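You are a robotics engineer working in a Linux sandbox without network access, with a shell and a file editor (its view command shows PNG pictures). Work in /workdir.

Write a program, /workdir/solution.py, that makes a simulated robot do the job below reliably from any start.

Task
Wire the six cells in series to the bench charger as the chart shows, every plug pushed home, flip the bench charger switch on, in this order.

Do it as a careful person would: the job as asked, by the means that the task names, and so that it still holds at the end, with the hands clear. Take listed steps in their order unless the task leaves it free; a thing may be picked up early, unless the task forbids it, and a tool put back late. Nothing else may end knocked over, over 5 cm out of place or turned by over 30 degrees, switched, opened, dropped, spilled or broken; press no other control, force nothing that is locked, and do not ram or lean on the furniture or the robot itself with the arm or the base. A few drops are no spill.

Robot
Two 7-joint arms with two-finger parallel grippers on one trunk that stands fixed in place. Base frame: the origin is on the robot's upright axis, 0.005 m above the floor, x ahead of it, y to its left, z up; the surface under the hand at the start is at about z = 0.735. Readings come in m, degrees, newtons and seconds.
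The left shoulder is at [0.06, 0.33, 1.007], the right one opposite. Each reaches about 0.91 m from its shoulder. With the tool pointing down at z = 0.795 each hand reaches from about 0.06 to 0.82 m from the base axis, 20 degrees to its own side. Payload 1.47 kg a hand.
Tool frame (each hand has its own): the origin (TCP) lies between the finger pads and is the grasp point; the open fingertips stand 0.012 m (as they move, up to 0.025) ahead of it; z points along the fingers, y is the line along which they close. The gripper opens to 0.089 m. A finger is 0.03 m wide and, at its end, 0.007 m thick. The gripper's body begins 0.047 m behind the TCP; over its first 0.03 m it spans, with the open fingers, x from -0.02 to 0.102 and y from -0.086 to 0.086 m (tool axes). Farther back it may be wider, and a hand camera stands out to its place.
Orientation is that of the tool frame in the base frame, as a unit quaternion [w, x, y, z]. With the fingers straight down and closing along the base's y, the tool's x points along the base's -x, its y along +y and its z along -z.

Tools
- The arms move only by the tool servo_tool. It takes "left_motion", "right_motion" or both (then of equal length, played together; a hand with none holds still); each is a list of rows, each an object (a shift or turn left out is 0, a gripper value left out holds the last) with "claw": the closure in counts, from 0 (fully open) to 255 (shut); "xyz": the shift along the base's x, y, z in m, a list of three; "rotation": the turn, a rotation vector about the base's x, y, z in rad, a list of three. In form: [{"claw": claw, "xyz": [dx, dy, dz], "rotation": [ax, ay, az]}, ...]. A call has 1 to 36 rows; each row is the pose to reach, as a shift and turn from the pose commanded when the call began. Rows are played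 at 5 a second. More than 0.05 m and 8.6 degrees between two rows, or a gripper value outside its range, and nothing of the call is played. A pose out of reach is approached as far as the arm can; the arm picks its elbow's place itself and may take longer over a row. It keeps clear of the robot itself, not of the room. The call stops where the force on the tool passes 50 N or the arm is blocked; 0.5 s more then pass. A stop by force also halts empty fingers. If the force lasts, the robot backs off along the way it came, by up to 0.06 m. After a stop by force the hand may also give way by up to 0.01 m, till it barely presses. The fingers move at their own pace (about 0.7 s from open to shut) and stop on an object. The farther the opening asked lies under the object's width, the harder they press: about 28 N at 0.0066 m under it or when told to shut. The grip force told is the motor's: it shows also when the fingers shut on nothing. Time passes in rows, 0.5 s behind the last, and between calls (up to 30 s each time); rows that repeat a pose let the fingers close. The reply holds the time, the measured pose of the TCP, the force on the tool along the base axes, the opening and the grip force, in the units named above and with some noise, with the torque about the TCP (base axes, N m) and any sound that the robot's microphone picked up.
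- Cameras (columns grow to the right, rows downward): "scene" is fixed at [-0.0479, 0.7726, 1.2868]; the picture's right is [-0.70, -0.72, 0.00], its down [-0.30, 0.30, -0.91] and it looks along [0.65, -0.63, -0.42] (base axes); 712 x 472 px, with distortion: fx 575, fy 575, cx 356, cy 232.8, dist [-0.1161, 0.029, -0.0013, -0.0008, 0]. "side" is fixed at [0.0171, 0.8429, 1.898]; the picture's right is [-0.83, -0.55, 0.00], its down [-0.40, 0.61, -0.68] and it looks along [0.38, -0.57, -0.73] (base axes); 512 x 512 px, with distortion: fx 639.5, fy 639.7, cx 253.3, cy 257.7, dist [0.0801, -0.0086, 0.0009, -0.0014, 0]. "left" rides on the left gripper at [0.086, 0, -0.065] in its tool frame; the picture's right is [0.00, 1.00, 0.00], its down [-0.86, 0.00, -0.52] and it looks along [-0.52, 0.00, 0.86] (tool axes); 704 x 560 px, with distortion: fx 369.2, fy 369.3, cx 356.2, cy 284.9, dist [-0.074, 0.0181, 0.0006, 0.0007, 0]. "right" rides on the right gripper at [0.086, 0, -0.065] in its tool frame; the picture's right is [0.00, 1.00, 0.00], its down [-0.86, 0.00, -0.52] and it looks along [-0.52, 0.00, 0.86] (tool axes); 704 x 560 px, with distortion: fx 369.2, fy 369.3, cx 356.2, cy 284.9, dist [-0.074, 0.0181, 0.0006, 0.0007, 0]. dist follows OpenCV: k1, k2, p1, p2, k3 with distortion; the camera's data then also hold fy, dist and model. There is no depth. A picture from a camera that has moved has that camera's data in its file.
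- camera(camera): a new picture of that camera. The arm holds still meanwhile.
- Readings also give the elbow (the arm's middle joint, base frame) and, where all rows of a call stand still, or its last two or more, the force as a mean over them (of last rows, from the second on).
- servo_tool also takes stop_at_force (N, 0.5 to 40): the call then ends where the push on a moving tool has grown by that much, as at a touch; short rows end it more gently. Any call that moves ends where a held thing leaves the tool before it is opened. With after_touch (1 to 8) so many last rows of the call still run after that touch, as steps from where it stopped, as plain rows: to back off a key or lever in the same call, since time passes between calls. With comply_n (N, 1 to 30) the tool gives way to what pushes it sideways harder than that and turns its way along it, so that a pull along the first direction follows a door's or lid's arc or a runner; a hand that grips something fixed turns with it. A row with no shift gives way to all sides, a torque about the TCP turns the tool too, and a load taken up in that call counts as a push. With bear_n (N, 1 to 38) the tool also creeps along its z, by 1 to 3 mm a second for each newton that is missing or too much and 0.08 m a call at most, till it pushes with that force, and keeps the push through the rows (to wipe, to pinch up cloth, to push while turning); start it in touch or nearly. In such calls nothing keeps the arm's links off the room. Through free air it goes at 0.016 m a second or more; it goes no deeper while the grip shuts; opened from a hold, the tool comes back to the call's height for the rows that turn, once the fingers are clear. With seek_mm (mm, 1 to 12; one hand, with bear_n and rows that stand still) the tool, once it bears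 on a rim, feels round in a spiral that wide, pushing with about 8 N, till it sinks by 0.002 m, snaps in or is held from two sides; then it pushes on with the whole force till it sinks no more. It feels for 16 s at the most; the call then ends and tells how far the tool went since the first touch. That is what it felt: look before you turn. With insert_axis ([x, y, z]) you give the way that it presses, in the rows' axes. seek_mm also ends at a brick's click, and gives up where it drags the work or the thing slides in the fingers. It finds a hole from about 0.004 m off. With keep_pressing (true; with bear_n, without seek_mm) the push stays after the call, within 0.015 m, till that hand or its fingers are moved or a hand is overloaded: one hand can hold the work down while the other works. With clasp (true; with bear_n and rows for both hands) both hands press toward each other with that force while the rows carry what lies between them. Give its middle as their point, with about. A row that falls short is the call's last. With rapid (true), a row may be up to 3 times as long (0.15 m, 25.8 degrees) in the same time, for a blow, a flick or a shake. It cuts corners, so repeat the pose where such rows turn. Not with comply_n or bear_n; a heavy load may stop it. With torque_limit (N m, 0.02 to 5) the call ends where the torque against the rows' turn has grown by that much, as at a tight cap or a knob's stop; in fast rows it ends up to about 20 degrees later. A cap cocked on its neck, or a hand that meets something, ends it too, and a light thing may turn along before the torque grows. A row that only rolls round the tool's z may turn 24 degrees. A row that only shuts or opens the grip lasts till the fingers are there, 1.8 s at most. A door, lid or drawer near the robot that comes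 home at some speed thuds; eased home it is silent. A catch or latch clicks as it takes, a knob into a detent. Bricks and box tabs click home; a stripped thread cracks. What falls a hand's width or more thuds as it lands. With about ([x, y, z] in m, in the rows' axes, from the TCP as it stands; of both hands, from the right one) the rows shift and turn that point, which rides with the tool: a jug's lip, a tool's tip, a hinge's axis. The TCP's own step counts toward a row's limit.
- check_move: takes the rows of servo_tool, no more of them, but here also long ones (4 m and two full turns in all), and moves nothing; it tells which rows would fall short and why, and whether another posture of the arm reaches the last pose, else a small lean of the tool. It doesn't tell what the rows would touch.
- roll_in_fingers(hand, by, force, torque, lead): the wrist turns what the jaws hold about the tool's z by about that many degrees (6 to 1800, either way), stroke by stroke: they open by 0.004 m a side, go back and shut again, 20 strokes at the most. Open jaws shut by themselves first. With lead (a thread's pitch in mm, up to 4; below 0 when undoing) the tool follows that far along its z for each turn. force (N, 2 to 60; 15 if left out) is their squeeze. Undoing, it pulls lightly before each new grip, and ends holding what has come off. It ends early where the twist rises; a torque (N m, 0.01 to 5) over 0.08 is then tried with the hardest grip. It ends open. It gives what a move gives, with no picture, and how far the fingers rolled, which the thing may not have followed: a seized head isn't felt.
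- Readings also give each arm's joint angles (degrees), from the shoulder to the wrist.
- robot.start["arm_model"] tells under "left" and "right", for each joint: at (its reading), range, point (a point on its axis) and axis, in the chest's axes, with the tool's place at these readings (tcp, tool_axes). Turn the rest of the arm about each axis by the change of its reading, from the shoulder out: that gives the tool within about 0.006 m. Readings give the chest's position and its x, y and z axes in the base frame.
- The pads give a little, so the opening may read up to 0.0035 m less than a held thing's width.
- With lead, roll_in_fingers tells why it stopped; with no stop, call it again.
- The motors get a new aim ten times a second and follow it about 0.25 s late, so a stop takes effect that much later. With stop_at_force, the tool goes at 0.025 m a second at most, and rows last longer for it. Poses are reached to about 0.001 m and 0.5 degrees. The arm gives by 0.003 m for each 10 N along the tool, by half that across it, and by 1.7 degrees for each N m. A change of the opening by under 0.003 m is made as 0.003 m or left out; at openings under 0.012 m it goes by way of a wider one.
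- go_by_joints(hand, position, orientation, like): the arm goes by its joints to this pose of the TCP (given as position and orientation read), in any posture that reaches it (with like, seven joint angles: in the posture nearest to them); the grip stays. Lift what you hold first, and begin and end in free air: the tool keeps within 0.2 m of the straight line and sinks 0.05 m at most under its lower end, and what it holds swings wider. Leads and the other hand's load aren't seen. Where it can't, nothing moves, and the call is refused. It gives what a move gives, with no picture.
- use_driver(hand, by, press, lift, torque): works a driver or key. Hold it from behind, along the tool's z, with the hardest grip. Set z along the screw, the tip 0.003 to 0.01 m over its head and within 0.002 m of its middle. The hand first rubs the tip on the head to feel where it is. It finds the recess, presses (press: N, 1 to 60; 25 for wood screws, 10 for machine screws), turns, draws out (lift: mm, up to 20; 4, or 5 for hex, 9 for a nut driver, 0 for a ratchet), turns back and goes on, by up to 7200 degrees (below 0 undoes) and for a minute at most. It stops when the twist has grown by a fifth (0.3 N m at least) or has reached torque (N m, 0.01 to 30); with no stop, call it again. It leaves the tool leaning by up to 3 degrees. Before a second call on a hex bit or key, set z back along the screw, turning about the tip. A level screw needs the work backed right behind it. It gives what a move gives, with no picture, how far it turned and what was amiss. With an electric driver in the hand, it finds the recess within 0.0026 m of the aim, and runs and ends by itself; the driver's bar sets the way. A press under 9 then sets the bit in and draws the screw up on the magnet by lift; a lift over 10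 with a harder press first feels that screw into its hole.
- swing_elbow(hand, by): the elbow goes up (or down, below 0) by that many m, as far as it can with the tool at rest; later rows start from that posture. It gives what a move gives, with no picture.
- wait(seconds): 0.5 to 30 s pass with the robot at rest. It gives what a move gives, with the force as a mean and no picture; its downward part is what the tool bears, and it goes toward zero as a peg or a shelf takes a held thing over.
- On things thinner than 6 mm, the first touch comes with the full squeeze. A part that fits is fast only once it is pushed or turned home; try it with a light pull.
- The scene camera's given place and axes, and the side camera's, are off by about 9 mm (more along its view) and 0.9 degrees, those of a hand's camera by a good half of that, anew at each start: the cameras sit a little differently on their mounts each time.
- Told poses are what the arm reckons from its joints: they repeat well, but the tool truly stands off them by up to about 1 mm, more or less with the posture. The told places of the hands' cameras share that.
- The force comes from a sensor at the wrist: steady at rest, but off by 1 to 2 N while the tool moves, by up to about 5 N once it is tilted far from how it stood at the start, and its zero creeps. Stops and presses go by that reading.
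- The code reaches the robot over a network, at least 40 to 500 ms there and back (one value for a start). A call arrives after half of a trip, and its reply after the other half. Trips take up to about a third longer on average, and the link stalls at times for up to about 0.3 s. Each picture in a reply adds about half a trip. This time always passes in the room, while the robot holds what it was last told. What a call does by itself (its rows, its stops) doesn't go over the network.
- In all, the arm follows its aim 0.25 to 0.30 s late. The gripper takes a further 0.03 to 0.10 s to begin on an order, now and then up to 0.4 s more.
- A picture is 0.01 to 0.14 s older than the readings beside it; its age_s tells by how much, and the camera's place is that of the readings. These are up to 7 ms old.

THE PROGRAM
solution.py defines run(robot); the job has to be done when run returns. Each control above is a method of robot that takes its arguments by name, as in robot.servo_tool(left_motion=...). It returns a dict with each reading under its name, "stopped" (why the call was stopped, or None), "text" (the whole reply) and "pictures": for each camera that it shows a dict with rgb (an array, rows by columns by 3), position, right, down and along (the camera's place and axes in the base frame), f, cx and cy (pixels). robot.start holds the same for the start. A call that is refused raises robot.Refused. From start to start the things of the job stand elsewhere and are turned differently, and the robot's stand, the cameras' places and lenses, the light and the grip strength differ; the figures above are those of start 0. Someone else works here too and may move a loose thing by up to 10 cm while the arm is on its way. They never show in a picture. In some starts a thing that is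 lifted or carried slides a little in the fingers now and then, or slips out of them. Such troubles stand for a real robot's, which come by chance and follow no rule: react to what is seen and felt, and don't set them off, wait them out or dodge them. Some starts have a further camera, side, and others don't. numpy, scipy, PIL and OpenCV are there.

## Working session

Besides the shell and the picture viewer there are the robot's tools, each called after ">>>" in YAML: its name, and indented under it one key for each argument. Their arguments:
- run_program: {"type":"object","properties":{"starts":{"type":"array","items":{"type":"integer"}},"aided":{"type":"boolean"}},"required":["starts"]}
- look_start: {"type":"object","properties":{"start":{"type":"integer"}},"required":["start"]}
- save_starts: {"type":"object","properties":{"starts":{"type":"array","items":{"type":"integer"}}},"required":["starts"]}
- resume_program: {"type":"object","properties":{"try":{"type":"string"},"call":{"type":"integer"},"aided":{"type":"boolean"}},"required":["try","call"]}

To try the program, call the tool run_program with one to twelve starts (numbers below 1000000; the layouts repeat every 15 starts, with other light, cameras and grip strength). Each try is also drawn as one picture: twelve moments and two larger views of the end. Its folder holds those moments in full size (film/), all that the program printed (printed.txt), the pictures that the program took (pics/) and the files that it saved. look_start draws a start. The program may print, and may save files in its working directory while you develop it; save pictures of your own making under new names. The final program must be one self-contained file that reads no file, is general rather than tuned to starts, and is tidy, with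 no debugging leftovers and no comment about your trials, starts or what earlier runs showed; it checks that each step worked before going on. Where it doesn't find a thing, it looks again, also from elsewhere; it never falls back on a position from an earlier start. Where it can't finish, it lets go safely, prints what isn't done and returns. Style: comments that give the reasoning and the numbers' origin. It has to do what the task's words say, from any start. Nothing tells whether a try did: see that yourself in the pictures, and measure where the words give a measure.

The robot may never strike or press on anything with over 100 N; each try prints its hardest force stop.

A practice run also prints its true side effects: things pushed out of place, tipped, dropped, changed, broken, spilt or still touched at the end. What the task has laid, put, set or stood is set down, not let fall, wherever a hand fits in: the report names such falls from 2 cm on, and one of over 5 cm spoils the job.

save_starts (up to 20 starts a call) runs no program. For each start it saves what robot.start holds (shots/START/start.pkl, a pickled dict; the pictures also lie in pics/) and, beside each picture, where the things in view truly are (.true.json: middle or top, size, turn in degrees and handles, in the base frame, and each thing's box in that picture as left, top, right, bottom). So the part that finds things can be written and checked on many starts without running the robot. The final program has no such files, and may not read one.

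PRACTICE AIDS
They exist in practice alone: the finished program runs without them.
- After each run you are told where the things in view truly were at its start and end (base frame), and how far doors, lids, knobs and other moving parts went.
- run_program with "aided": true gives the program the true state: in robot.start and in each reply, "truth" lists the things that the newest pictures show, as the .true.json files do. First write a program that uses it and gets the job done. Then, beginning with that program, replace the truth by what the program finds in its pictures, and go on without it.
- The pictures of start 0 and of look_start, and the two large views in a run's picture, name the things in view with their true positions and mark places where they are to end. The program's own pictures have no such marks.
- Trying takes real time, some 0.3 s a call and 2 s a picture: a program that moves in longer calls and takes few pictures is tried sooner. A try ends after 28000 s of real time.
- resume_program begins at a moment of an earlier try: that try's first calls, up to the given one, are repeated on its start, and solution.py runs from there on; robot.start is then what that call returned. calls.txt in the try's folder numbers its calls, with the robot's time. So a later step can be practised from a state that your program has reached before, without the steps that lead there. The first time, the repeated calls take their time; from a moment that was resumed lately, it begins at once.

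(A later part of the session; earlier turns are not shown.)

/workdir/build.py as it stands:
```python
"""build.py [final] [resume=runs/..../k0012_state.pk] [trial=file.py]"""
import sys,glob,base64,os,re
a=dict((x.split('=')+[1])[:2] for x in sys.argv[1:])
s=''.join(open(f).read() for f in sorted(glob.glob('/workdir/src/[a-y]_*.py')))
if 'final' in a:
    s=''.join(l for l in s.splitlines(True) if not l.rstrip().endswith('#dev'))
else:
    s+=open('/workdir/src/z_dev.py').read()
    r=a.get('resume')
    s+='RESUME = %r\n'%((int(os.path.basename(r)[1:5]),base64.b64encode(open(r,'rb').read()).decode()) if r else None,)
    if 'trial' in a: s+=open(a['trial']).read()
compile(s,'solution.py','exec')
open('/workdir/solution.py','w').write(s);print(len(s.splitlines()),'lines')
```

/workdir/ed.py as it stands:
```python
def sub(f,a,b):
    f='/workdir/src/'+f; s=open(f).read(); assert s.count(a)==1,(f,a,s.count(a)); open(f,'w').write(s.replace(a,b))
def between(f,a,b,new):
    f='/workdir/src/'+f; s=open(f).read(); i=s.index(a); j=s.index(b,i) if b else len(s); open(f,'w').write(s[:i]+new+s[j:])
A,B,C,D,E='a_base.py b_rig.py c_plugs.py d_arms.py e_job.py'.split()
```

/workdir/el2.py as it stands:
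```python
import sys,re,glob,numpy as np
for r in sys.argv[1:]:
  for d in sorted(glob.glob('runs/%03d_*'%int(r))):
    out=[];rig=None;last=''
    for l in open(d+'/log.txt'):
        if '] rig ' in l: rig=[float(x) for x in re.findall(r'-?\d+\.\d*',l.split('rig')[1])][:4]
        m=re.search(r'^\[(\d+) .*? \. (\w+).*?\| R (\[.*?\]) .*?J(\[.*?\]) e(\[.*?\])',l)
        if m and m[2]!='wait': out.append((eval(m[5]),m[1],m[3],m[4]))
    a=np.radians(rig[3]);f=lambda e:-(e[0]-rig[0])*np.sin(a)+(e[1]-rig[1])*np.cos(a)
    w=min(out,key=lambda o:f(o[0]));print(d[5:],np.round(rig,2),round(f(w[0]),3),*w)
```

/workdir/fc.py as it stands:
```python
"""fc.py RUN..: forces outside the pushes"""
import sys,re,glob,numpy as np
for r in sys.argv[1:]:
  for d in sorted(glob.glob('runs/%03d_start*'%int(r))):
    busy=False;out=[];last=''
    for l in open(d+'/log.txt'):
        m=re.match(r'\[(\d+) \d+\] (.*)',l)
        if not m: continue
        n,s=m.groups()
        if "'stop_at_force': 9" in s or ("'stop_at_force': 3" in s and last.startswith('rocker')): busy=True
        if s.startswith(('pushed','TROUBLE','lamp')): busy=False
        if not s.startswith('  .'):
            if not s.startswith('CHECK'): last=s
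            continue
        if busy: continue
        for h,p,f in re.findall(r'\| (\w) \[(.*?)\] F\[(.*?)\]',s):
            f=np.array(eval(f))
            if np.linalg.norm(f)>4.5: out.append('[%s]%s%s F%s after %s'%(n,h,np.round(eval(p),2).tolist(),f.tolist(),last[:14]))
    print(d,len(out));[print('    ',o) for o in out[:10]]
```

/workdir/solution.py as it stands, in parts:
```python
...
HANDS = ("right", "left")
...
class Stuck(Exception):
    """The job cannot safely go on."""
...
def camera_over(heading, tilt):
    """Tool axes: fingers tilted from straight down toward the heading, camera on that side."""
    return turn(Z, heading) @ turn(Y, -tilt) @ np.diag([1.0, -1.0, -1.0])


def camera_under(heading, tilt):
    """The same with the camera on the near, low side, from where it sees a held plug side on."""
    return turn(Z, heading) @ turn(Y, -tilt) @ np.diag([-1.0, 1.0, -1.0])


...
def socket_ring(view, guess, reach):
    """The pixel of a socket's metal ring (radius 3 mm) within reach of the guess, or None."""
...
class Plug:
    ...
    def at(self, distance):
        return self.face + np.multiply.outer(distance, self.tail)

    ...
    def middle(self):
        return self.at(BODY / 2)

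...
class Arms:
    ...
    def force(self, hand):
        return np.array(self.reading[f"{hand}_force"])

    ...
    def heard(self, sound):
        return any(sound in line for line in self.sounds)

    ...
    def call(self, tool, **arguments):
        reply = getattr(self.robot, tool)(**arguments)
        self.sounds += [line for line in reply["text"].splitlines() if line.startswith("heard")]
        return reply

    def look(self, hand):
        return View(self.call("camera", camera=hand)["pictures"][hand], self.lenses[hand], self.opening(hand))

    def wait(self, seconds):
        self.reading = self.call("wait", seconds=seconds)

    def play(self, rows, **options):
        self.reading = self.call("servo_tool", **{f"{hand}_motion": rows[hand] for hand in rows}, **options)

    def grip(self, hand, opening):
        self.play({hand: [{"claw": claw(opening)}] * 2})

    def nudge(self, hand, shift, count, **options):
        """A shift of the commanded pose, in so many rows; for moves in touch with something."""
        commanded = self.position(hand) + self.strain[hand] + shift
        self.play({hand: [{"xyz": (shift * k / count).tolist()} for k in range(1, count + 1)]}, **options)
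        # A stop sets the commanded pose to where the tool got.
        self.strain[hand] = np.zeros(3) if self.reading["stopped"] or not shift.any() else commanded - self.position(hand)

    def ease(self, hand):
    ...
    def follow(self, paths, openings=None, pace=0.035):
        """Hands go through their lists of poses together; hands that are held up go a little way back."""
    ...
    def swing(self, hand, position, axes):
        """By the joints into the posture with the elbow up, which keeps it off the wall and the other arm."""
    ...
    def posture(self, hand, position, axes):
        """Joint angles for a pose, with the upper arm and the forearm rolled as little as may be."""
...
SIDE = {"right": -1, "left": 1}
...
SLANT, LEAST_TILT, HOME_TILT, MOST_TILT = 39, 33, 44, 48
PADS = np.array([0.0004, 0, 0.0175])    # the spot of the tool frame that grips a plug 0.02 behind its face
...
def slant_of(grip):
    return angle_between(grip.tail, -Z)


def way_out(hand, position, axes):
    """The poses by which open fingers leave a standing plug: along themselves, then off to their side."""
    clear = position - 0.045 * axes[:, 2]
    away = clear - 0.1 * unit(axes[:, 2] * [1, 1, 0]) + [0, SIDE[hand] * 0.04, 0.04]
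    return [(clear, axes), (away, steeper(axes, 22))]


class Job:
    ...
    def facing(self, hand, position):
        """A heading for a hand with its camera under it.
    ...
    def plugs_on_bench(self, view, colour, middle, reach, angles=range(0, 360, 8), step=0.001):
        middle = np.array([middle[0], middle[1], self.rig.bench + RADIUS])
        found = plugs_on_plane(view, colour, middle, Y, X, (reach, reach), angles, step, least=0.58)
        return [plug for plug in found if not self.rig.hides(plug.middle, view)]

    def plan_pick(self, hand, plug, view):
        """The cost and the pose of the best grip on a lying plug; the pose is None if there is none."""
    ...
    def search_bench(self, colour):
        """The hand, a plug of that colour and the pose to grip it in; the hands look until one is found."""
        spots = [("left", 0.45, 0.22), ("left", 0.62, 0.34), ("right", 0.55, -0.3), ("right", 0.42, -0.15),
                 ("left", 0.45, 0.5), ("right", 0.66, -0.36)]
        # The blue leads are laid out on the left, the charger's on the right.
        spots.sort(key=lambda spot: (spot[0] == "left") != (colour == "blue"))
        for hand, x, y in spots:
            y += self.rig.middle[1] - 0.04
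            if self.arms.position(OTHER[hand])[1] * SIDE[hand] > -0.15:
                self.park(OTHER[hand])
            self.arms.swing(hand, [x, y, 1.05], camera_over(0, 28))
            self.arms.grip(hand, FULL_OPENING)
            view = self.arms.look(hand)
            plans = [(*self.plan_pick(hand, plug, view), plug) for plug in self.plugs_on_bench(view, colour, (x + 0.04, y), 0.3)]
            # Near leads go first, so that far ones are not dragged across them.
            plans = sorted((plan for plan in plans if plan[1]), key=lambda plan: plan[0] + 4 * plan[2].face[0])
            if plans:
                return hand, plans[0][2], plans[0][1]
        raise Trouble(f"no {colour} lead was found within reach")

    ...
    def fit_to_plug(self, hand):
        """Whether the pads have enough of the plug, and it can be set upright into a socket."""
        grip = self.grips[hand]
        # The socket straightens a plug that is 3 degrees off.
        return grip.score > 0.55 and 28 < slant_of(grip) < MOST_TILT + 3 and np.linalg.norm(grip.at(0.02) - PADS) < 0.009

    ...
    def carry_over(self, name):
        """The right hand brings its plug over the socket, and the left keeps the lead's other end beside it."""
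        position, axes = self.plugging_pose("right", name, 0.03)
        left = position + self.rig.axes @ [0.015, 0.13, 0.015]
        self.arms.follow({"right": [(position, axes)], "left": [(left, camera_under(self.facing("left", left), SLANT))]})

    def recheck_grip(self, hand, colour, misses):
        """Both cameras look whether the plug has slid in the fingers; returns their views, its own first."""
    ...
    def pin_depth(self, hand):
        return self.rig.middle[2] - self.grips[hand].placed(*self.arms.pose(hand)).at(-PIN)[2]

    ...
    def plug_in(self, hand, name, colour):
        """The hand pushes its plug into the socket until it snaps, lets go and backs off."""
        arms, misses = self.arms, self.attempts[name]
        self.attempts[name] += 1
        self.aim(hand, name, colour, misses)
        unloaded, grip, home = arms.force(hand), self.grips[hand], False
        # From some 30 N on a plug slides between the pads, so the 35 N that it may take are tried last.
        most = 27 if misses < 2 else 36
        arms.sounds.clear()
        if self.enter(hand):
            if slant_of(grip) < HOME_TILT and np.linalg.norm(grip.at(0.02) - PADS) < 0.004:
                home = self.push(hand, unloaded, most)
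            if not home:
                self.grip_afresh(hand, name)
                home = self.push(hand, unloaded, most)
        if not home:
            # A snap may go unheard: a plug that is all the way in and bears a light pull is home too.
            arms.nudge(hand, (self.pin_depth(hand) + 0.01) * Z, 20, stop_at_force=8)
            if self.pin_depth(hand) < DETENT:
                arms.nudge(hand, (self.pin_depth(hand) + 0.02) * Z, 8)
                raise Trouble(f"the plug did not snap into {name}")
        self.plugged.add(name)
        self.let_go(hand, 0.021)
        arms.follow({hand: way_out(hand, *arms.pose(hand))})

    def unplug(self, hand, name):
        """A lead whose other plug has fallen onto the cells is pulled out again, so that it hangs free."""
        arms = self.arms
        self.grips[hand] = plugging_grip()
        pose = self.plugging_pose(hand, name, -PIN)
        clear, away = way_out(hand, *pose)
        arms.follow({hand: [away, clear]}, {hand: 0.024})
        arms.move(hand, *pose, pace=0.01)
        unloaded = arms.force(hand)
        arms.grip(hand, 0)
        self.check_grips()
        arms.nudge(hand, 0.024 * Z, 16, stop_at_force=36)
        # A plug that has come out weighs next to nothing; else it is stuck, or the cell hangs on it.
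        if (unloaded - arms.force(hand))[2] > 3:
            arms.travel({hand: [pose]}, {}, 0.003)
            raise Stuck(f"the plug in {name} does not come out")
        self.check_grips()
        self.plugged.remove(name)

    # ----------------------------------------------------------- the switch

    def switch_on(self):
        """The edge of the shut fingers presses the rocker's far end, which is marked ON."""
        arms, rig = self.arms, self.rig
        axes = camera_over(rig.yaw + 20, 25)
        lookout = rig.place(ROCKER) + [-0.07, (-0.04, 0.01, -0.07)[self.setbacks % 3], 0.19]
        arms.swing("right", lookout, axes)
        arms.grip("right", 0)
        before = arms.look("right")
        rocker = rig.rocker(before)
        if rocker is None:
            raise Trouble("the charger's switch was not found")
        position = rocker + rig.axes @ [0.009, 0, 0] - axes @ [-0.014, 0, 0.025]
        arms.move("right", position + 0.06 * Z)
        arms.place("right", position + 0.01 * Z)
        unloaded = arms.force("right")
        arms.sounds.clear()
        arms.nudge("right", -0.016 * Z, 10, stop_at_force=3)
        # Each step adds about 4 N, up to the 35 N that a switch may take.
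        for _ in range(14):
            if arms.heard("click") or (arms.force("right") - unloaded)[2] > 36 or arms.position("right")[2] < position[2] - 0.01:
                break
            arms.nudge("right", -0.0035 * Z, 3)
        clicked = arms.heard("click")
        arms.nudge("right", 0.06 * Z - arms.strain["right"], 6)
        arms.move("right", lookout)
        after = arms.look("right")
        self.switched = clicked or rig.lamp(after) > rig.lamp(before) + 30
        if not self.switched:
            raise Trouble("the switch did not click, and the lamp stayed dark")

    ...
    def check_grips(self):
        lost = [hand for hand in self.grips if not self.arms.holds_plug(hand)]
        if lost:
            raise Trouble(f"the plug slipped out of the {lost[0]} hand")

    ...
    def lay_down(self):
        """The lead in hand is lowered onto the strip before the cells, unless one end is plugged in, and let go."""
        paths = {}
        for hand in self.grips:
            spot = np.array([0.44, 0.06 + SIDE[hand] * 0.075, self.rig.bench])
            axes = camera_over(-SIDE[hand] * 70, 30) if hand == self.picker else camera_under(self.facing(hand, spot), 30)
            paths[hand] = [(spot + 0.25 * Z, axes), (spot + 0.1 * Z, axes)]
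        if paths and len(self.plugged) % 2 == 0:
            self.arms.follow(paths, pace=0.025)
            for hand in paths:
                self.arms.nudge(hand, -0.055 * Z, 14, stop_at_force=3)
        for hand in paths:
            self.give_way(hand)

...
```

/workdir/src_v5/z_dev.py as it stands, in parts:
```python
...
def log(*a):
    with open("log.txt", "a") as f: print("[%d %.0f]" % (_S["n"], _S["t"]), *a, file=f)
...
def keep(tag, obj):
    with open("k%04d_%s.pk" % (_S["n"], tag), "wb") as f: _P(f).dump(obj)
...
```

```bash
cd /workdir && grep -h "rings" runs/021_*/log.txt | cut -c1-70; python - <<'EOF'
from ed import *
between(E,'''        arms.nudge(hand, 0.024 * Z, 16, stop_at_force=36)''','    # ----------------------------------------------------------- the switch','''        # The detent is 3.5 mm long, and the arm gives by up to 8.5 mm meanwhile.
        arms.nudge(hand, 0.012 * Z, 8)
        log("unplugged", self.pin_depth(hand), arms.force(hand) - unloaded)  #dev
        # Past the detent a pin slides with under 7 N; else it is stuck, or the loose cell hangs on it.
        if (unloaded - arms.force(hand))[2] > 9:
            arms.nudge(hand, -0.012 * Z, 8)
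            raise Stuck(f"the plug in {name} does not come out, and the lead's other plug is out of reach")
        arms.nudge(hand, 0.014 * Z, 8)
        self.check_grips()
        self.plugged.remove(name)

''')
sub(E,'''    def switch_on(self):
        """The edge of the shut fingers presses the rocker's far end, which is marked ON."""
        arms, rig = self.arms, self.rig
''','''    def check_wiring(self):
        """Both cameras make sure that no plug has been pulled out again: it would bare its socket's ring."""
        views = []
        for hand in HANDS:
            position = np.array([0.5, self.rig.middle[1] - 0.02 + SIDE[hand] * 0.18, self.rig.bench + 0.32])
            self.arms.swing(hand, position, camera_over(-SIDE[hand] * 25, 25))
            views.append(self.arms.look(hand))
        keep("wiring", (views, self.rig))  #dev
        log("NOTE rings", [[n for n, p in self.rig.sockets.items() if socket_ring(v, p, 0.003) is not None] for v in views])  #dev
        for name, socket in self.rig.sockets.items():
            if all(socket_ring(view, socket, 0.003) is not None for view in views):
                self.plugged.remove(name)
                raise Stuck(f"the plug in {name} has come out again")

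    def switch_on(self):
        """The edge of the shut fingers presses the rocker's far end, which is marked ON."""
        self.check_wiring()
        arms, rig = self.arms, self.rig
''')
sub(D,'''        self.strain[hand] = np.zeros(3) if self.reading["stopped"] or not shift.any() else commanded - self.position(hand)
''','''        settled = self.reading["stopped"] or not shift.any()
        self.strain[hand] = np.zeros(3) if settled else commanded - self.position(hand)
''')
sub(D,'''            self.reading = self.call(
                "go_by_joints", hand=hand, position=[float(c) for c in position], like=self.posture(hand, position, axes).tolist(),
                orientation=np.roll(Rotation.from_matrix(axes).as_quat(), 1).tolist())
''','''            self.reading = self.call("go_by_joints", hand=hand, position=[float(c) for c in position],
                                     orientation=np.roll(Rotation.from_matrix(axes).as_quat(), 1).tolist(),
                                     like=self.posture(hand, position, axes).tolist())
''')
sub(E,'''            plans = [(*self.plan_pick(hand, plug, view), plug) for plug in self.plugs_on_bench(view, colour, (x + 0.04, y), 0.3)]
''','''            plugs = self.plugs_on_bench(view, colour, (x + 0.04, y), 0.3)
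            plans = [(*self.plan_pick(hand, plug, view), plug) for plug in plugs]
''')
sub(E,'''        # The blue leads are laid out on the left, the charger's on the right.
''','''        # The charger's own leads are sought on its side first, and the blue ones on the other.
''')
sub(E,'''28 < slant_of(grip) < MOST_TILT + 3 and np.linalg.norm(grip.at(0.02) - PADS) < 0.009''','''28 < slant_of(grip) < MOST_TILT + 3 and offset_of(grip) < 0.009''')
sub(E,'''np.linalg.norm(grip.at(0.02) - PADS) < 0.004''','''offset_of(grip) < 0.004''')
sub(E,'''def way_out(''','''def offset_of(grip):
    """How far a held plug sits from its proper spot between the pads."""
    return np.linalg.norm(grip.at(0.02) - PADS)


def way_out(''')
sub(E,'''        self.arms.follow({"right": [(position, axes)], "left": [(left, camera_under(self.facing("left", left), SLANT))]})
''','''        self.arms.follow({"right": [(position, axes)],
                          "left": [(left, camera_under(self.facing("left", left), SLANT))]})
''')
sub(E,'''            if arms.heard("click") or (arms.force("right") - unloaded)[2] > 36 or arms.position("right")[2] < position[2] - 0.01:
''','''            force, depth = (arms.force("right") - unloaded)[2], (position - arms.position("right"))[2]
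            if arms.heard("click") or force > 36 or depth > 0.01:
''')
sub(E,'''            axes = camera_over(-SIDE[hand] * 70, 30) if hand == self.picker else camera_under(self.facing(hand, spot), 30)
''','''            axes = (camera_over(-SIDE[hand] * 70, 30) if hand == self.picker
                    else camera_under(self.facing(hand, spot), 30))
''')
EOF
python build.py final; awk 'length>120 {print FNR": "$0}' solution.py; python build.py
```

```text
[32 41] rings [12, 13, 13, 10, 11, 12, 13, 12, 13, 11] rms [0.06, 0.08
[32 43] rings [14, 12, 14, 8, 9, 7, 9, 9, 14, 7] rms [0.09, 0.08, 0.11
[32 48] rings [14, 14, 13, 13, 12, 14, 14, 13, 14, 12] rms [0.13, 0.08
[32 52] rings [13, 13, 13, 11, 12, 14, 14, 12, 13, 13] rms [0.06, 0.08
[32 47] rings [11, 12, 13, 11, 8, 12, 14, 13, 12, 14] rms [0.06, 0.08,
[32 47] rings [12, 14, 12, 12, 11, 14, 13, 13, 13, 12] rms [0.08, 0.11
[32 42] rings [14, 13, 13, 9, 11, 14, 13, 12, 14, 8] rms [0.06, 0.08, 
[32 46] rings [12, 13, 13, 13, 11, 13, 14, 13, 14, 12] rms [0.06, 0.07
[32 43] rings [14, 14, 14, 11, 11, 13, 14, 13, 14, 11] rms [0.08, 0.11
[32 48] rings [12, 14, 13, 13, 11, 14, 14, 12, 13, 12] rms [0.09, 0.07
1472 lines
1567 lines
```

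>>> run_program:
  starts: [124,125,126,127,128,129,130,131,132,133,134,137]

```text
start 124: the program ran to its end; ended at 994 s after 632 calls; force stops 0; side effects: none; picture: runs/040_start124/film.png
truly, at the start (base frame, m): blue lead middle [0.667, 0.196, 0.741]; blue plug middle [0.607, 0.248, 0.744], turned -118.0 degrees; blue plug middle [0.587, 0.211, 0.744], turned -118.0 degrees; blue lead middle [0.699, 0.295, 0.741]; blue plug middle [0.624, 0.337, 0.744], turned -101.0 degrees; blue plug middle [0.616, 0.296, 0.744], turned -101.0 degrees; blue lead middle [0.514, 0.383, 0.741]; blue plug middle [0.434, 0.413, 0.744], turned -96.0 degrees; blue plug middle [0.43, 0.371, 0.744], turned -96.0 degrees; blue lead middle [0.798, 0.203, 0.741]; blue plug middle [0.725, 0.238, 0.744], turned -109.0 degrees; blue plug middle [0.712, 0.199, 0.744], turned -110.0 degrees; blue lead middle [0.801, 0.355, 0.741]; blue plug middle [0.717, 0.363, 0.744], turned -81.0 degrees; blue plug middle [0.723, 0.322, 0.744], turned -81.0 degrees; red lead middle [0.643, -0.311, 0.743]
truly, at the end (base frame, m): blue lead middle [0.623, -0.036, 0.89]; blue plug middle [0.584, -0.006, 0.845], turned 135.0 degrees; blue plug middle [0.586, -0.054, 0.845], turned -36.0 degrees; blue lead middle [0.66, 0.063, 0.925]; blue plug middle [0.673, 0.039, 0.845], turned 53.0 degrees; blue plug middle [0.671, 0.087, 0.845], turned 87.0 degrees; blue lead middle [0.671, -0.024, 0.927]; blue plug middle [0.676, -0.051, 0.845], turned 49.0 degrees; blue plug middle [0.674, -0.003, 0.845], turned 88.0 degrees; blue lead middle [0.644, 0.112, 0.9]; blue plug middle [0.67, 0.129, 0.845], turned 113.0 degrees; blue plug middle [0.58, 0.126, 0.845], turned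 -8.0 degrees; blue lead middle [0.617, 0.058, 0.885]; blue plug middle [0.582, 0.084, 0.845], turned 126.0 degrees; blue plug middle [0.583, 0.036, 0.845], turned -24.0 degrees; red lead middle [0.738, -0.139, 0.873]
all plugs are home and the charger is on
calls 632 sim 994.3 real 1790

start 125: the program ran to its end; ended at 1057 s after 607 calls; force stops 0; side effects: none; picture: runs/040_start125/film.png
truly, at the start (base frame, m): blue lead middle [0.663, 0.312, 0.746]; blue plug middle [0.583, 0.341, 0.749], turned -95.0 degrees; blue plug middle [0.579, 0.299, 0.749], turned -95.0 degrees; blue lead middle [0.496, 0.373, 0.746]; blue plug middle [0.411, 0.368, 0.749], turned -72.0 degrees; blue plug middle [0.424, 0.328, 0.749], turned -72.0 degrees; blue lead middle [0.505, 0.498, 0.746]; blue plug middle [0.422, 0.484, 0.749], turned -66.0 degrees; blue plug middle [0.438, 0.446, 0.749], turned -66.0 degrees; blue lead middle [0.826, 0.325, 0.746]; blue plug middle [0.742, 0.311, 0.749], turned -66.0 degrees; blue plug middle [0.759, 0.273, 0.749], turned -66.0 degrees; blue lead middle [0.779, 0.387, 0.746]; blue plug middle [0.712, 0.439, 0.749], turned -113.0 degrees; blue plug middle [0.696, 0.4, 0.749], turned -113.0 degrees; red lead middle [0.534, -0.167, 0.746]
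truly, at the end (base frame, m): blue lead middle [0.611, 0.165, 0.89]; blue plug middle [0.577, 0.19, 0.85], turned 129.0 degrees; blue plug middle [0.577, 0.142, 0.85], turned -20.0 degrees; blue lead middle [0.701, 0.072, 0.893]; blue plug middle [0.666, 0.099, 0.85], turned 132.0 degrees; blue plug middle [0.665, 0.051, 0.85], turned -32.0 degrees; blue lead middle [0.701, 0.163, 0.89]; blue plug middle [0.667, 0.189, 0.85], turned 126.0 degrees; blue plug middle [0.667, 0.141, 0.85], turned -22.0 degrees; blue lead middle [0.628, 0.202, 0.897]; blue plug middle [0.668, 0.231, 0.85], turned 107.0 degrees; blue plug middle [0.578, 0.232, 0.85], turned -20.0 degrees; blue lead middle [0.567, 0.081, 0.931]; blue plug middle [0.575, 0.052, 0.85], turned 58.0 degrees; blue plug middle [0.576, 0.1, 0.85], turned 87.0 degrees; red lead middle [0.718, -0.02, 0.859]
all plugs are home and the charger is on
calls 607 sim 1056.6 real 1920

start 126: the program ran to its end; ended at 1018 s after 618 calls; force stops 0; side effects: none; picture: runs/040_start126/film.png
truly, at the start (base frame, m): blue lead middle [0.48, 0.266, 0.746]; blue plug middle [0.417, 0.322, 0.749], turned -117.0 degrees; blue plug middle [0.398, 0.285, 0.749], turned -117.0 degrees; blue lead middle [0.642, 0.363, 0.746]; blue plug middle [0.563, 0.393, 0.749], turned -96.0 degrees; blue plug middle [0.558, 0.352, 0.749], turned -96.0 degrees; blue lead middle [0.501, 0.43, 0.746]; blue plug middle [0.42, 0.453, 0.749], turned -92.0 degrees; blue plug middle [0.418, 0.411, 0.749], turned -92.0 degrees; blue lead middle [0.789, 0.346, 0.746]; blue plug middle [0.706, 0.365, 0.749], turned -89.0 degrees; blue plug middle [0.708, 0.323, 0.749], turned -89.0 degrees; blue lead middle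 [0.858, 0.426, 0.746]; blue plug middle [0.776, 0.446, 0.749], turned -90.0 degrees; blue plug middle [0.776, 0.404, 0.749], turned -90.0 degrees; red lead middle [0.564, -0.194, 0.746]
truly, at the end (base frame, m): blue lead middle [0.696, 0.086, 0.932]; blue plug middle [0.701, 0.058, 0.85], turned 58.0 degrees; blue plug middle [0.697, 0.106, 0.85], turned 85.0 degrees; blue lead middle [0.644, 0.072, 0.89]; blue plug middle [0.607, 0.097, 0.85], turned 125.0 degrees; blue plug middle [0.612, 0.049, 0.85], turned -27.0 degrees; blue lead middle [0.724, 0.172, 0.889]; blue plug middle [0.688, 0.196, 0.85], turned 122.0 degrees; blue plug middle [0.693, 0.148, 0.85], turned -22.0 degrees; blue lead middle [0.635, 0.164, 0.89]; blue plug middle [0.598, 0.187, 0.85], turned 129.0 degrees; blue plug middle [0.603, 0.139, 0.85], turned -21.0 degrees; blue lead middle [0.634, 0.251, 0.925]; blue plug middle [0.594, 0.229, 0.85], turned 49.0 degrees; blue plug middle [0.684, 0.237, 0.85], turned 80.0 degrees; red lead middle [0.76, -0.019, 0.856]
all plugs are home and the charger is on
calls 618 sim 1018.3 real 1896

start 127: the program ran to its end; ended at 991 s after 586 calls; force stops 0; side effects: none; picture: runs/040_start127/film.png
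truly, at the start (base frame, m): blue lead middle [0.548, 0.128, 0.767]; blue plug middle [0.492, 0.095, 0.744], turned -56.0 degrees; blue plug middle [0.515, 0.06, 0.744], turned -57.0 degrees; blue lead middle [0.525, 0.326, 0.743]; blue plug middle [0.445, 0.293, 0.744], turned -56.0 degrees; blue plug middle [0.475, 0.26, 0.745], turned -50.0 degrees; blue lead middle [0.525, 0.332, 0.744]; blue plug middle [0.469, 0.397, 0.744], turned -128.0 degrees; blue plug middle [0.45, 0.367, 0.745], turned -128.0 degrees; blue lead middle [0.798, 0.197, 0.741]; blue plug middle [0.714, 0.207, 0.744], turned -82.0 degrees; blue plug middle [0.719, 0.166, 0.744], turned -83.0 degrees; blue lead middle [0.852, 0.332, 0.741]; blue plug middle [0.768, 0.321, 0.744], turned -68.0 degrees; blue plug middle [0.783, 0.282, 0.744], turned -68.0 degrees; red lead middle [0.664, -0.344, 0.741]
truly, at the end (base frame, m): blue lead middle [0.565, -0.042, 0.887]; blue plug middle [0.592, -0.022, 0.845], turned 2.0 degrees; blue plug middle [0.59, -0.07, 0.845], turned 99.0 degrees; blue lead middle [0.719, 0.035, 0.888]; blue plug middle [0.685, 0.064, 0.845], turned 129.0 degrees; blue plug middle [0.683, 0.016, 0.845], turned -35.0 degrees; blue lead middle [0.671, -0.045, 0.925]; blue plug middle [0.68, -0.074, 0.845], turned 49.0 degrees; blue plug middle [0.682, -0.026, 0.845], turned 103.0 degrees; blue lead middle [0.646, 0.078, 0.895]; blue plug middle [0.687, 0.106, 0.845], turned 107.0 degrees; blue plug middle [0.597, 0.11, 0.845], turned -25.0 degrees; blue lead middle [0.627, 0.041, 0.882]; blue plug middle [0.595, 0.068, 0.845], turned 112.0 degrees; blue plug middle [0.593, 0.02, 0.845], turned -19.0 degrees; red lead middle [0.732, -0.159, 0.866]
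all plugs are home and the charger is on
calls 586 sim 991.1 real 1788

start 128: the program ran to its end; ended at 1046 s after 625 calls; force stops 0; side effects: none; picture: runs/040_start128/film.png
truly, at the start (base frame, m): blue lead middle [0.573, 0.234, 0.75]; blue plug middle [0.496, 0.269, 0.753], turned -100.0 degrees; blue plug middle [0.489, 0.228, 0.753], turned -100.0 degrees; blue lead middle [0.695, 0.379, 0.75]; blue plug middle [0.611, 0.367, 0.753], turned -65.0 degrees; blue plug middle [0.629, 0.33, 0.753], turned -65.0 degrees; blue lead middle [0.555, 0.342, 0.75]; blue plug middle [0.479, 0.378, 0.753], turned -101.0 degrees; blue plug middle [0.471, 0.337, 0.753], turned -101.0 degrees; blue lead middle [0.794, 0.266, 0.75]; blue plug middle [0.717, 0.301, 0.753], turned -100.0 degrees; blue plug middle [0.71, 0.26, 0.753], turned -100.0 degrees; blue lead middle [0.825, 0.429, 0.75]; blue plug middle [0.743, 0.407, 0.753], turned -60.0 degrees; blue plug middle [0.764, 0.371, 0.753], turned -61.0 degrees; red lead middle [0.572, -0.154, 0.751]
truly, at the end (base frame, m): blue lead middle [0.751, 0.11, 0.895]; blue plug middle [0.714, 0.135, 0.854], turned 130.0 degrees; blue plug middle [0.718, 0.087, 0.854], turned -28.0 degrees; blue lead middle [0.668, 0.009, 0.893]; blue plug middle [0.632, 0.038, 0.854], turned 118.0 degrees; blue plug middle [0.636, -0.01, 0.854], turned -36.0 degrees; blue lead middle [0.759, 0.019, 0.896]; blue plug middle [0.722, 0.045, 0.854], turned 129.0 degrees; blue plug middle [0.726, -0.003, 0.854], turned -35.0 degrees; blue lead middle [0.661, 0.103, 0.893]; blue plug middle [0.624, 0.127, 0.854], turned 127.0 degrees; blue plug middle [0.629, 0.079, 0.854], turned -24.0 degrees; blue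 lead middle [0.674, 0.144, 0.898]; blue plug middle [0.71, 0.177, 0.854], turned 99.0 degrees; blue plug middle [0.621, 0.169, 0.854], turned -15.0 degrees; red lead middle [0.694, -0.119, 0.878]
all plugs are home and the charger is on
calls 625 sim 1045.7 real 1949

start 129: the program ran to its end; ended at 1187 s after 612 calls; force stops 0; side effects: none; picture: runs/040_start129/film.png
truly, at the start (base frame, m): blue lead middle [0.539, 0.173, 0.762]; blue plug middle [0.496, 0.174, 0.754], turned -109.0 degrees; blue plug middle [0.482, 0.135, 0.754], turned -109.0 degrees; blue lead middle [0.622, 0.398, 0.751]; blue plug middle [0.551, 0.352, 0.754], turned -43.0 degrees; blue plug middle [0.582, 0.323, 0.754], turned -43.0 degrees; blue lead middle [0.497, 0.386, 0.751]; blue plug middle [0.424, 0.429, 0.754], turned -106.0 degrees; blue plug middle [0.413, 0.388, 0.754], turned -106.0 degrees; blue lead middle [0.832, 0.328, 0.751]; blue plug middle [0.751, 0.305, 0.754], turned -59.0 degrees; blue plug middle [0.772, 0.269, 0.754], turned -59.0 degrees; blue lead middle [0.757, 0.475, 0.751]; blue plug middle [0.685, 0.43, 0.754], turned -43.0 degrees; blue plug middle [0.716, 0.401, 0.754], turned -43.0 degrees; red lead middle [0.733, -0.275, 0.752]
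truly, at the end (base frame, m): blue lead middle [0.593, 0.027, 0.908]; blue plug middle [0.626, 0.009, 0.855], turned -74.0 degrees; blue plug middle [0.618, 0.056, 0.855], turned 150.0 degrees; blue lead middle [0.731, 0.137, 0.896]; blue plug middle [0.693, 0.159, 0.855], turned 130.0 degrees; blue plug middle [0.7, 0.112, 0.855], turned -29.0 degrees; blue lead middle [0.712, 0.05, 0.937]; blue plug middle [0.715, 0.023, 0.855], turned 51.0 degrees; blue plug middle [0.707, 0.07, 0.855], turned 88.0 degrees; blue lead middle [0.653, 0.164, 0.903]; blue plug middle [0.686, 0.201, 0.855], turned 119.0 degrees; blue plug middle [0.597, 0.187, 0.855], turned -23.0 degrees; blue lead middle [0.641, 0.123, 0.893]; blue plug middle [0.604, 0.145, 0.855], turned 123.0 degrees; blue plug middle [0.612, 0.098, 0.855], turned -20.0 degrees; red lead middle [0.782, -0.053, 0.875]
all plugs are home and the charger is on
calls 612 sim 1187.0 real 2092

start 130: the program ran to its end; ended at 1103 s after 577 calls; force stops 0; side effects: none; picture: runs/040_start130/film.png
truly, at the start (base frame, m): blue lead middle [0.545, 0.324, 0.745]; blue plug middle [0.468, 0.324, 0.748], turned -88.0 degrees; blue plug middle [0.469, 0.282, 0.748], turned -88.0 degrees; blue lead middle [0.498, 0.456, 0.745]; blue plug middle [0.417, 0.48, 0.748], turned -92.0 degrees; blue plug middle [0.416, 0.438, 0.748], turned -92.0 degrees; blue lead middle [0.585, 0.55, 0.745]; blue plug middle [0.5, 0.553, 0.748], turned -78.0 degrees; blue plug middle [0.509, 0.512, 0.748], turned -78.0 degrees; blue lead middle [0.776, 0.387, 0.745]; blue plug middle [0.695, 0.41, 0.748], turned -91.0 degrees; blue plug middle [0.694, 0.368, 0.748], turned -91.0 degrees; blue lead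 middle [0.79, 0.486, 0.745]; blue plug middle [0.713, 0.52, 0.748], turned -99.0 degrees; blue plug middle [0.706, 0.478, 0.748], turned -99.0 degrees; red lead middle [0.75, -0.135, 0.745]
truly, at the end (base frame, m): blue lead middle [0.615, 0.112, 0.926]; blue plug middle [0.603, 0.096, 0.85], turned 76.0 degrees; blue plug middle [0.6, 0.144, 0.85], turned 77.0 degrees; blue lead middle [0.685, 0.13, 0.931]; blue plug middle [0.692, 0.102, 0.85], turned 57.0 degrees; blue plug middle [0.69, 0.15, 0.85], turned 89.0 degrees; blue lead middle [0.679, 0.214, 0.931]; blue plug middle [0.687, 0.192, 0.85], turned 63.0 degrees; blue plug middle [0.684, 0.239, 0.85], turned 91.0 degrees; blue lead middle [0.654, 0.264, 0.904]; blue plug middle [0.682, 0.282, 0.85], turned 109.0 degrees; blue plug middle [0.592, 0.276, 0.85], turned -18.0 degrees; blue lead middle [0.63, 0.209, 0.888]; blue plug middle [0.594, 0.234, 0.85], turned 127.0 degrees; blue plug middle [0.597, 0.186, 0.85], turned -22.0 degrees; red lead middle [0.755, 0.014, 0.875]
all plugs are home and the charger is on
calls 577 sim 1103.1 real 1858

start 131: the program ran to its end; ended at 939 s after 578 calls; force stops 0; side effects: none; picture: runs/040_start131/film.png
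truly, at the start (base frame, m): blue lead middle [0.506, 0.258, 0.748]; blue plug middle [0.421, 0.257, 0.751], turned -75.0 degrees; blue plug middle [0.432, 0.216, 0.751], turned -75.0 degrees; blue lead middle [0.646, 0.341, 0.748]; blue plug middle [0.564, 0.36, 0.751], turned -88.0 degrees; blue plug middle [0.565, 0.318, 0.751], turned -88.0 degrees; blue lead middle [0.526, 0.373, 0.748]; blue plug middle [0.464, 0.401, 0.751], turned -123.0 degrees; blue plug middle [0.442, 0.366, 0.751], turned -123.0 degrees; blue lead middle [0.812, 0.224, 0.748]; blue plug middle [0.733, 0.255, 0.751], turned -97.0 degrees; blue plug middle [0.728, 0.213, 0.751], turned -97.0 degrees; blue lead middle [0.862, 0.367, 0.748]; blue plug middle [0.779, 0.352, 0.751], turned -65.0 degrees; blue plug middle [0.797, 0.314, 0.751], turned -65.0 degrees; red lead middle [0.524, -0.245, 0.747]
truly, at the end (base frame, m): blue lead middle [0.71, -0.016, 0.895]; blue plug middle [0.677, 0.014, 0.852], turned 132.0 degrees; blue plug middle [0.673, -0.034, 0.852], turned -39.0 degrees; blue lead middle [0.58, 0.002, 0.933]; blue plug middle [0.584, -0.026, 0.852], turned 55.0 degrees; blue plug middle [0.587, 0.021, 0.852], turned 84.0 degrees; blue lead middle [0.707, 0.06, 0.891]; blue plug middle [0.68, 0.056, 0.852], turned 103.0 degrees; blue plug middle [0.684, 0.104, 0.852], turned -64.0 degrees; blue lead middle [0.627, 0.083, 0.892]; blue plug middle [0.595, 0.113, 0.852], turned 130.0 degrees; blue plug middle [0.591, 0.063, 0.852], turned -27.0 degrees; blue lead middle [0.645, 0.121, 0.897]; blue plug middle [0.688, 0.145, 0.852], turned 87.0 degrees; blue plug middle [0.597, 0.155, 0.852], turned -12.0 degrees; red lead middle [0.721, -0.133, 0.878]
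all plugs are home and the charger is on
calls 578 sim 939.4 real 1693

start 132: the program ran to its end; ended at 957 s after 565 calls; force stops 0; side effects: none; picture: runs/040_start132/film.png
truly, at the start (base frame, m): blue lead middle [0.683, 0.258, 0.743]; blue plug middle [0.604, 0.239, 0.746], turned -57.0 degrees; blue plug middle [0.627, 0.204, 0.746], turned -57.0 degrees; blue lead middle [0.671, 0.323, 0.743]; blue plug middle [0.591, 0.351, 0.746], turned -95.0 degrees; blue plug middle [0.588, 0.309, 0.746], turned -95.0 degrees; blue lead middle [0.674, 0.424, 0.743]; blue plug middle [0.59, 0.434, 0.746], turned -83.0 degrees; blue plug middle [0.595, 0.393, 0.746], turned -83.0 degrees; blue lead middle [0.81, 0.245, 0.743]; blue plug middle [0.731, 0.274, 0.746], turned -96.0 degrees; blue plug middle [0.726, 0.232, 0.746], turned -96.0 degrees; blue lead middle [0.854, 0.38, 0.743]; blue plug middle [0.77, 0.365, 0.746], turned -66.0 degrees; blue plug middle [0.787, 0.327, 0.746], turned -66.0 degrees; red lead middle [0.652, -0.296, 0.743]
truly, at the end (base frame, m): blue lead middle [0.652, -0.023, 0.891]; blue plug middle [0.613, 0.009, 0.847], turned 129.0 degrees; blue plug middle [0.619, -0.039, 0.847], turned -41.0 degrees; blue lead middle [0.694, 0.088, 0.929]; blue plug middle [0.698, 0.06, 0.847], turned 57.0 degrees; blue plug middle [0.693, 0.108, 0.847], turned 86.0 degrees; blue lead middle [0.741, -0.007, 0.888]; blue plug middle [0.703, 0.019, 0.847], turned 129.0 degrees; blue plug middle [0.708, -0.029, 0.847], turned -37.0 degrees; blue lead middle [0.64, 0.074, 0.887]; blue plug middle [0.603, 0.098, 0.847], turned 127.0 degrees; blue plug middle [0.609, 0.05, 0.847], turned -25.0 degrees; blue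 lead middle [0.652, 0.118, 0.885]; blue plug middle [0.688, 0.15, 0.847], turned 100.0 degrees; blue plug middle [0.599, 0.14, 0.847], turned -14.0 degrees; red lead middle [0.774, -0.108, 0.87]
all plugs are home and the charger is on
calls 565 sim 957.0 real 1743

start 133: the program ran to its end; ended at 1039 s after 594 calls; force stops 0; side effects: none; picture: runs/040_start133/film.png
truly, at the start (base frame, m): blue lead middle [0.567, 0.195, 0.752]; blue plug middle [0.487, 0.224, 0.755], turned -95.0 degrees; blue plug middle [0.483, 0.182, 0.755], turned -95.0 degrees; blue lead middle [0.661, 0.219, 0.752]; blue plug middle [0.603, 0.281, 0.755], turned -122.0 degrees; blue plug middle [0.581, 0.245, 0.755], turned -122.0 degrees; blue lead middle [0.59, 0.371, 0.752]; blue plug middle [0.505, 0.367, 0.755], turned -73.0 degrees; blue plug middle [0.518, 0.327, 0.755], turned -73.0 degrees; blue lead middle [0.865, 0.192, 0.752]; blue plug middle [0.78, 0.194, 0.755], turned -77.0 degrees; blue plug middle [0.79, 0.153, 0.755], turned -77.0 degrees; blue lead middle [0.839, 0.287, 0.752]; blue plug middle [0.756, 0.305, 0.755], turned -87.0 degrees; blue plug middle [0.758, 0.263, 0.755], turned -87.0 degrees; red lead middle [0.548, -0.315, 0.754]
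truly, at the end (base frame, m): blue lead middle [0.693, -0.066, 0.937]; blue plug middle [0.696, -0.094, 0.856], turned 45.0 degrees; blue plug middle [0.701, -0.047, 0.856], turned 87.0 degrees; blue lead middle [0.602, -0.055, 0.937]; blue plug middle [0.607, -0.085, 0.856], turned 48.0 degrees; blue plug middle [0.612, -0.037, 0.856], turned 82.0 degrees; blue lead middle [0.702, 0.024, 0.937]; blue plug middle [0.706, -0.005, 0.856], turned 52.0 degrees; blue plug middle [0.711, 0.043, 0.856], turned 85.0 degrees; blue lead middle [0.675, 0.064, 0.889]; blue plug middle [0.715, 0.085, 0.856], turned 87.0 degrees; blue plug middle [0.626, 0.095, 0.856], turned -14.0 degrees; blue lead middle [0.649, 0.02, 0.888]; blue plug middle [0.623, 0.054, 0.856], turned 114.0 degrees; blue plug middle [0.616, 0.004, 0.856], turned -24.0 degrees; red lead middle [0.745, -0.191, 0.885]
all plugs are home and the charger is on
calls 594 sim 1039.0 real 1877

start 134: the program ran to its end; ended at 1050 s after 599 calls; force stops 0; side effects: none; picture: runs/040_start134/film.png
truly, at the start (base frame, m): blue lead middle [0.48, 0.134, 0.737]; blue plug middle [0.423, 0.127, 0.738], turned -96.0 degrees; blue plug middle [0.418, 0.085, 0.738], turned -95.0 degrees; blue lead middle [0.518, 0.322, 0.735]; blue plug middle [0.436, 0.3, 0.738], turned -60.0 degrees; blue plug middle [0.458, 0.263, 0.738], turned -60.0 degrees; blue lead middle [0.662, 0.367, 0.735]; blue plug middle [0.581, 0.39, 0.738], turned -91.0 degrees; blue plug middle [0.58, 0.348, 0.738], turned -91.0 degrees; blue lead middle [0.83, 0.197, 0.735]; blue plug middle [0.771, 0.257, 0.738], turned -121.0 degrees; blue plug middle [0.749, 0.221, 0.739], turned -121.0 degrees; blue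 lead middle [0.757, 0.254, 0.735]; blue plug middle [0.675, 0.275, 0.738], turned -90.0 degrees; blue plug middle [0.675, 0.233, 0.738], turned -90.0 degrees; red lead middle [0.639, -0.31, 0.735]
truly, at the end (base frame, m): blue lead middle [0.678, 0.057, 0.887]; blue plug middle [0.645, 0.086, 0.839], turned 160.0 degrees; blue plug middle [0.644, 0.038, 0.839], turned 51.0 degrees; blue lead middle [0.679, -0.033, 0.881]; blue plug middle [0.644, -0.004, 0.839], turned 128.0 degrees; blue plug middle [0.644, -0.052, 0.839], turned -38.0 degrees; blue lead middle [0.589, -0.031, 0.881]; blue plug middle [0.554, -0.004, 0.839], turned 128.0 degrees; blue plug middle [0.554, -0.052, 0.839], turned -34.0 degrees; blue lead middle [0.605, 0.099, 0.884]; blue plug middle [0.645, 0.128, 0.84], turned 94.0 degrees; blue plug middle [0.555, 0.128, 0.84], turned -16.0 degrees; blue lead middle [0.588, 0.06, 0.878]; blue plug middle [0.555, 0.086, 0.839], turned 125.0 degrees; blue plug middle [0.554, 0.038, 0.839], turned -22.0 degrees; red lead middle [0.7, -0.138, 0.861]
all plugs are home and the charger is on
calls 599 sim 1050.3 real 1875

start 137: the program ran to its end; ended at 991 s after 616 calls; force stops 0; side effects: none; picture: runs/040_start137/film.png
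truly, at the start (base frame, m): blue lead middle [0.64, 0.281, 0.734]; blue plug middle [0.556, 0.286, 0.737], turned -79.0 degrees; blue plug middle [0.563, 0.245, 0.737], turned -79.0 degrees; blue lead middle [0.568, 0.355, 0.734]; blue plug middle [0.497, 0.4, 0.737], turned -108.0 degrees; blue plug middle [0.484, 0.36, 0.737], turned -108.0 degrees; blue lead middle [0.742, 0.384, 0.734]; blue plug middle [0.693, 0.434, 0.737], turned -126.0 degrees; blue plug middle [0.669, 0.4, 0.737], turned -126.0 degrees; blue lead middle [0.811, 0.221, 0.734]; blue plug middle [0.747, 0.277, 0.737], turned -116.0 degrees; blue plug middle [0.728, 0.239, 0.737], turned -116.0 degrees; blue lead middle [0.856, 0.378, 0.734]; blue plug middle [0.772, 0.372, 0.737], turned -71.0 degrees; blue plug middle [0.785, 0.332, 0.737], turned -72.0 degrees; red lead middle [0.669, -0.264, 0.734]
truly, at the end (base frame, m): blue lead middle [0.731, 0.096, 0.878]; blue plug middle [0.7, 0.126, 0.838], turned 122.0 degrees; blue plug middle [0.694, 0.078, 0.838], turned -29.0 degrees; blue lead middle [0.679, 0.018, 0.919]; blue plug middle [0.685, -0.011, 0.838], turned 51.0 degrees; blue plug middle [0.69, 0.036, 0.838], turned 89.0 degrees; blue lead middle [0.585, 0.01, 0.904]; blue plug middle [0.595, -0.002, 0.838], turned 81.0 degrees; blue plug middle [0.6, 0.046, 0.839], turned 164.0 degrees; blue lead middle [0.642, 0.107, 0.879]; blue plug middle [0.61, 0.136, 0.838], turned 125.0 degrees; blue plug middle [0.605, 0.088, 0.838], turned -23.0 degrees; blue lead middle [0.661, 0.143, 0.886]; blue plug middle [0.704, 0.168, 0.838], turned 100.0 degrees; blue plug middle [0.615, 0.177, 0.838], turned -19.0 degrees; red lead middle [0.729, -0.101, 0.858]
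all plugs are home and the charger is on
calls 616 sim 991.1 real 1776
```

```bash
cd /workdir && cp -r src src_v6 && python sm.py 40 t | grep -v -E "sought|afresh"; python fc.py 40; python el2.py 40 | cut -c1-150; grep -h -E "\] (lamp|switch)" runs/040_*/log.txt | cut -c1-120
```

```text
== runs/040_start124
   !![47] TROUBLE the fingers missed the red plug
   !![72] TROUBLE the fingers missed the red plug
   !![617] NOTE rings [[], []]
   
== runs/040_start125
   !![85] TROUBLE the red plug sat badly in the left hand
   !![594] NOTE rings [[], []]
   
== runs/040_start126
   !![83] TROUBLE the red plug sat badly in the left hand
   !![605] NOTE rings [[], []]
   
== runs/040_start127
   !![573] NOTE rings [[], []]
   
== runs/040_start128
   !![94] TROUBLE the red plug sat badly in the right hand
   !![610] NOTE rings [[], []]
   
== runs/040_start129
   !![348] TROUBLE the fingers missed the hanging blue plug
   !![394] TROUBLE the blue plug sat badly in the right hand
   !![597] NOTE rings [[], []]
   
== runs/040_start130
   !![564] NOTE rings [[], []]
   
== runs/040_start131
   !![563] NOTE rings [[], []]
   
== runs/040_start132
   !![550] NOTE rings [[], []]
   
== runs/040_start133
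   !![580] NOTE rings [[], []]
   
== runs/040_start134
   !![236] TROUBLE the blue plug sat badly in the right hand
   !![586] NOTE rings [[], []]
   
== runs/040_start137
   !![48] TROUBLE the fingers missed the red plug
   ![84] STOPPED stopped in row 14 (right hand): the held thing left the tool; the commanded pose is now the measured one
   !![84] TROUBLE a move of the right and left hand fell short (stopped in row 14 (right hand): the held thing left the tool; the commanded pose is now the measured one)
   !![601] NOTE rings [[], []]
   
runs/040_start124 0
runs/040_start125 0
runs/040_start126 0
runs/040_start127 0
runs/040_start128 0
runs/040_start129 0
runs/040_start130 0
runs/040_start131 0
runs/040_start132 0
runs/040_start133 0
runs/040_start134 0
runs/040_start137 1
     [42]R[0.56, -0.29, 0.77] F[-0.4, 0.1, 5.9] after touch [0.0002 
040_start124 [0.63 0.02 0.83 1.78] -0.438 [0.04, -0.44, 1.28] 109 [0.4002,-0.2226,1.0284] [63,-30,-36,129,-18,77,-1]
040_start125 [ 0.62  0.12  0.84 -0.88] -0.5 [-0.0, -0.37, 1.29] 63 [0.3999,-0.232,1.0329] [24,-24,-7,130,-3,75,-16]
040_start126 [0.65 0.12 0.84 5.48] -0.433 [0.06, -0.37, 1.3] 446 [0.4998,-0.2,1.0431] [47,-15,-27,121,-11,61,-159]
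040_start127 [ 0.64 -0.    0.83 -2.23] -0.392 [0.25, -0.38, 1.23] 273 [0.6381,-0.441,0.7674] [-19,32,14,122,48,-4,-57]
040_start128 [0.68 0.06 0.84 5.05] -0.375 [0.04, -0.37, 1.3] 173 [0.3939,0.0063,1.0125] [58,-18,-5,139,-48,38,-104]
040_start129 [0.66 0.08 0.84 9.12] -0.434 [0.32, -0.41, 1.13] 257 [0.7243,-0.3916,0.7729] [-22,56,27,71,-25,59,-111]
040_start130 [0.64 0.17 0.84 3.42] -0.504 [-0.09, -0.38, 1.26] 44 [0.3999,-0.2268,1.2019] [16,-42,-4,125,9,69,-22]
040_start131 [ 0.63  0.04  0.84 -4.6 ] -0.454 [0.05, -0.37, 1.3] 322 [0.4618,-0.1619,0.9509] [48,-17,-20,142,-30,41,-120]
040_start132 [0.66 0.03 0.84 6.48] -0.343 [0.31, -0.35, 1.17] 260 [0.7487,-0.4086,0.7816] [-4,47,-5,84,13,35,-26]
040_start133 [ 0.66 -0.02  0.85 -6.03] -0.412 [0.04, -0.37, 1.3] 84 [0.4194,-0.0404,0.9707] [55,-18,-11,145,-55,30,-101]
040_start134 [ 0.6   0.02  0.83 -0.25] -0.41 [0.03, -0.39, 1.3] 355 [0.4422,-0.1815,0.9378] [48,-21,-22,147,-35,40,-116]
040_start137 [ 0.65  0.06  0.83 -6.33] -0.503 [-0.12, -0.36, 1.24] 69 [0.3993,-0.2985,1.1918] [8,-47,-4,130,2,67,7]
[627 987] switch True [ 2.9 -0.4  4.6] [ 0.001  -0.     -0.0018]
[630 991] lamp 14.133545 119.80593
[602 1049] switch True [ 2.7 -0.4  3.5] [ 0.0016  0.0002 -0.0023]
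[605 1053] lamp 13.290665 165.54317
[613 1011] switch True [-1.  -1.1  5.9] [ 0.0011  0.0001 -0.002 ]
[616 1015] lamp 13.865448 129.72504
[581 983] switch True [2.9 0.8 3.6] [ 0.0014 -0.0006 -0.0017]
[584 987] lamp 11.217636 87.3125
[620 1038] switch True [ 0.9 -0.1  7.5] [ 0.0017 -0.0001 -0.0025]
[623 1042] lamp 14.232758 136.13466
[607 1178] switch True [0.5 0.7 6.1] [ 0.0013 -0.0004 -0.0018]
[610 1182] lamp 12.560982 88.5116
[572 1094] switch True [0.6 0.9 5.2] [ 0.0012 -0.     -0.0018]
[575 1099] lamp 15.79451 114.0239
[573 932] switch True [ 0.1 -0.6  9.9] [ 0.0014 -0.0001 -0.0031]
[576 936] lamp 13.506943 135.31662
[560 949] switch True [-1.4 -0.8  9.7] [ 0.0013  0.0005 -0.0021]
[563 954] lamp 14.052261 149.12976
[589 1030] switch True [-0.2  0.2  5.2] [ 0.0011  0.0001 -0.0018]
[592 1035] lamp 12.521622 136.63425
[594 1042] switch True [-0.3 -0.6  5.7] [ 0.0013 -0.0002 -0.0022]
[597 1046] lamp 14.062073 145.81517
[611 984] switch True [ 1.6 -0.5  3.4] [ 0.0015 -0.0002 -0.003 ]
[614 988] lamp 11.631203 74.124886
```

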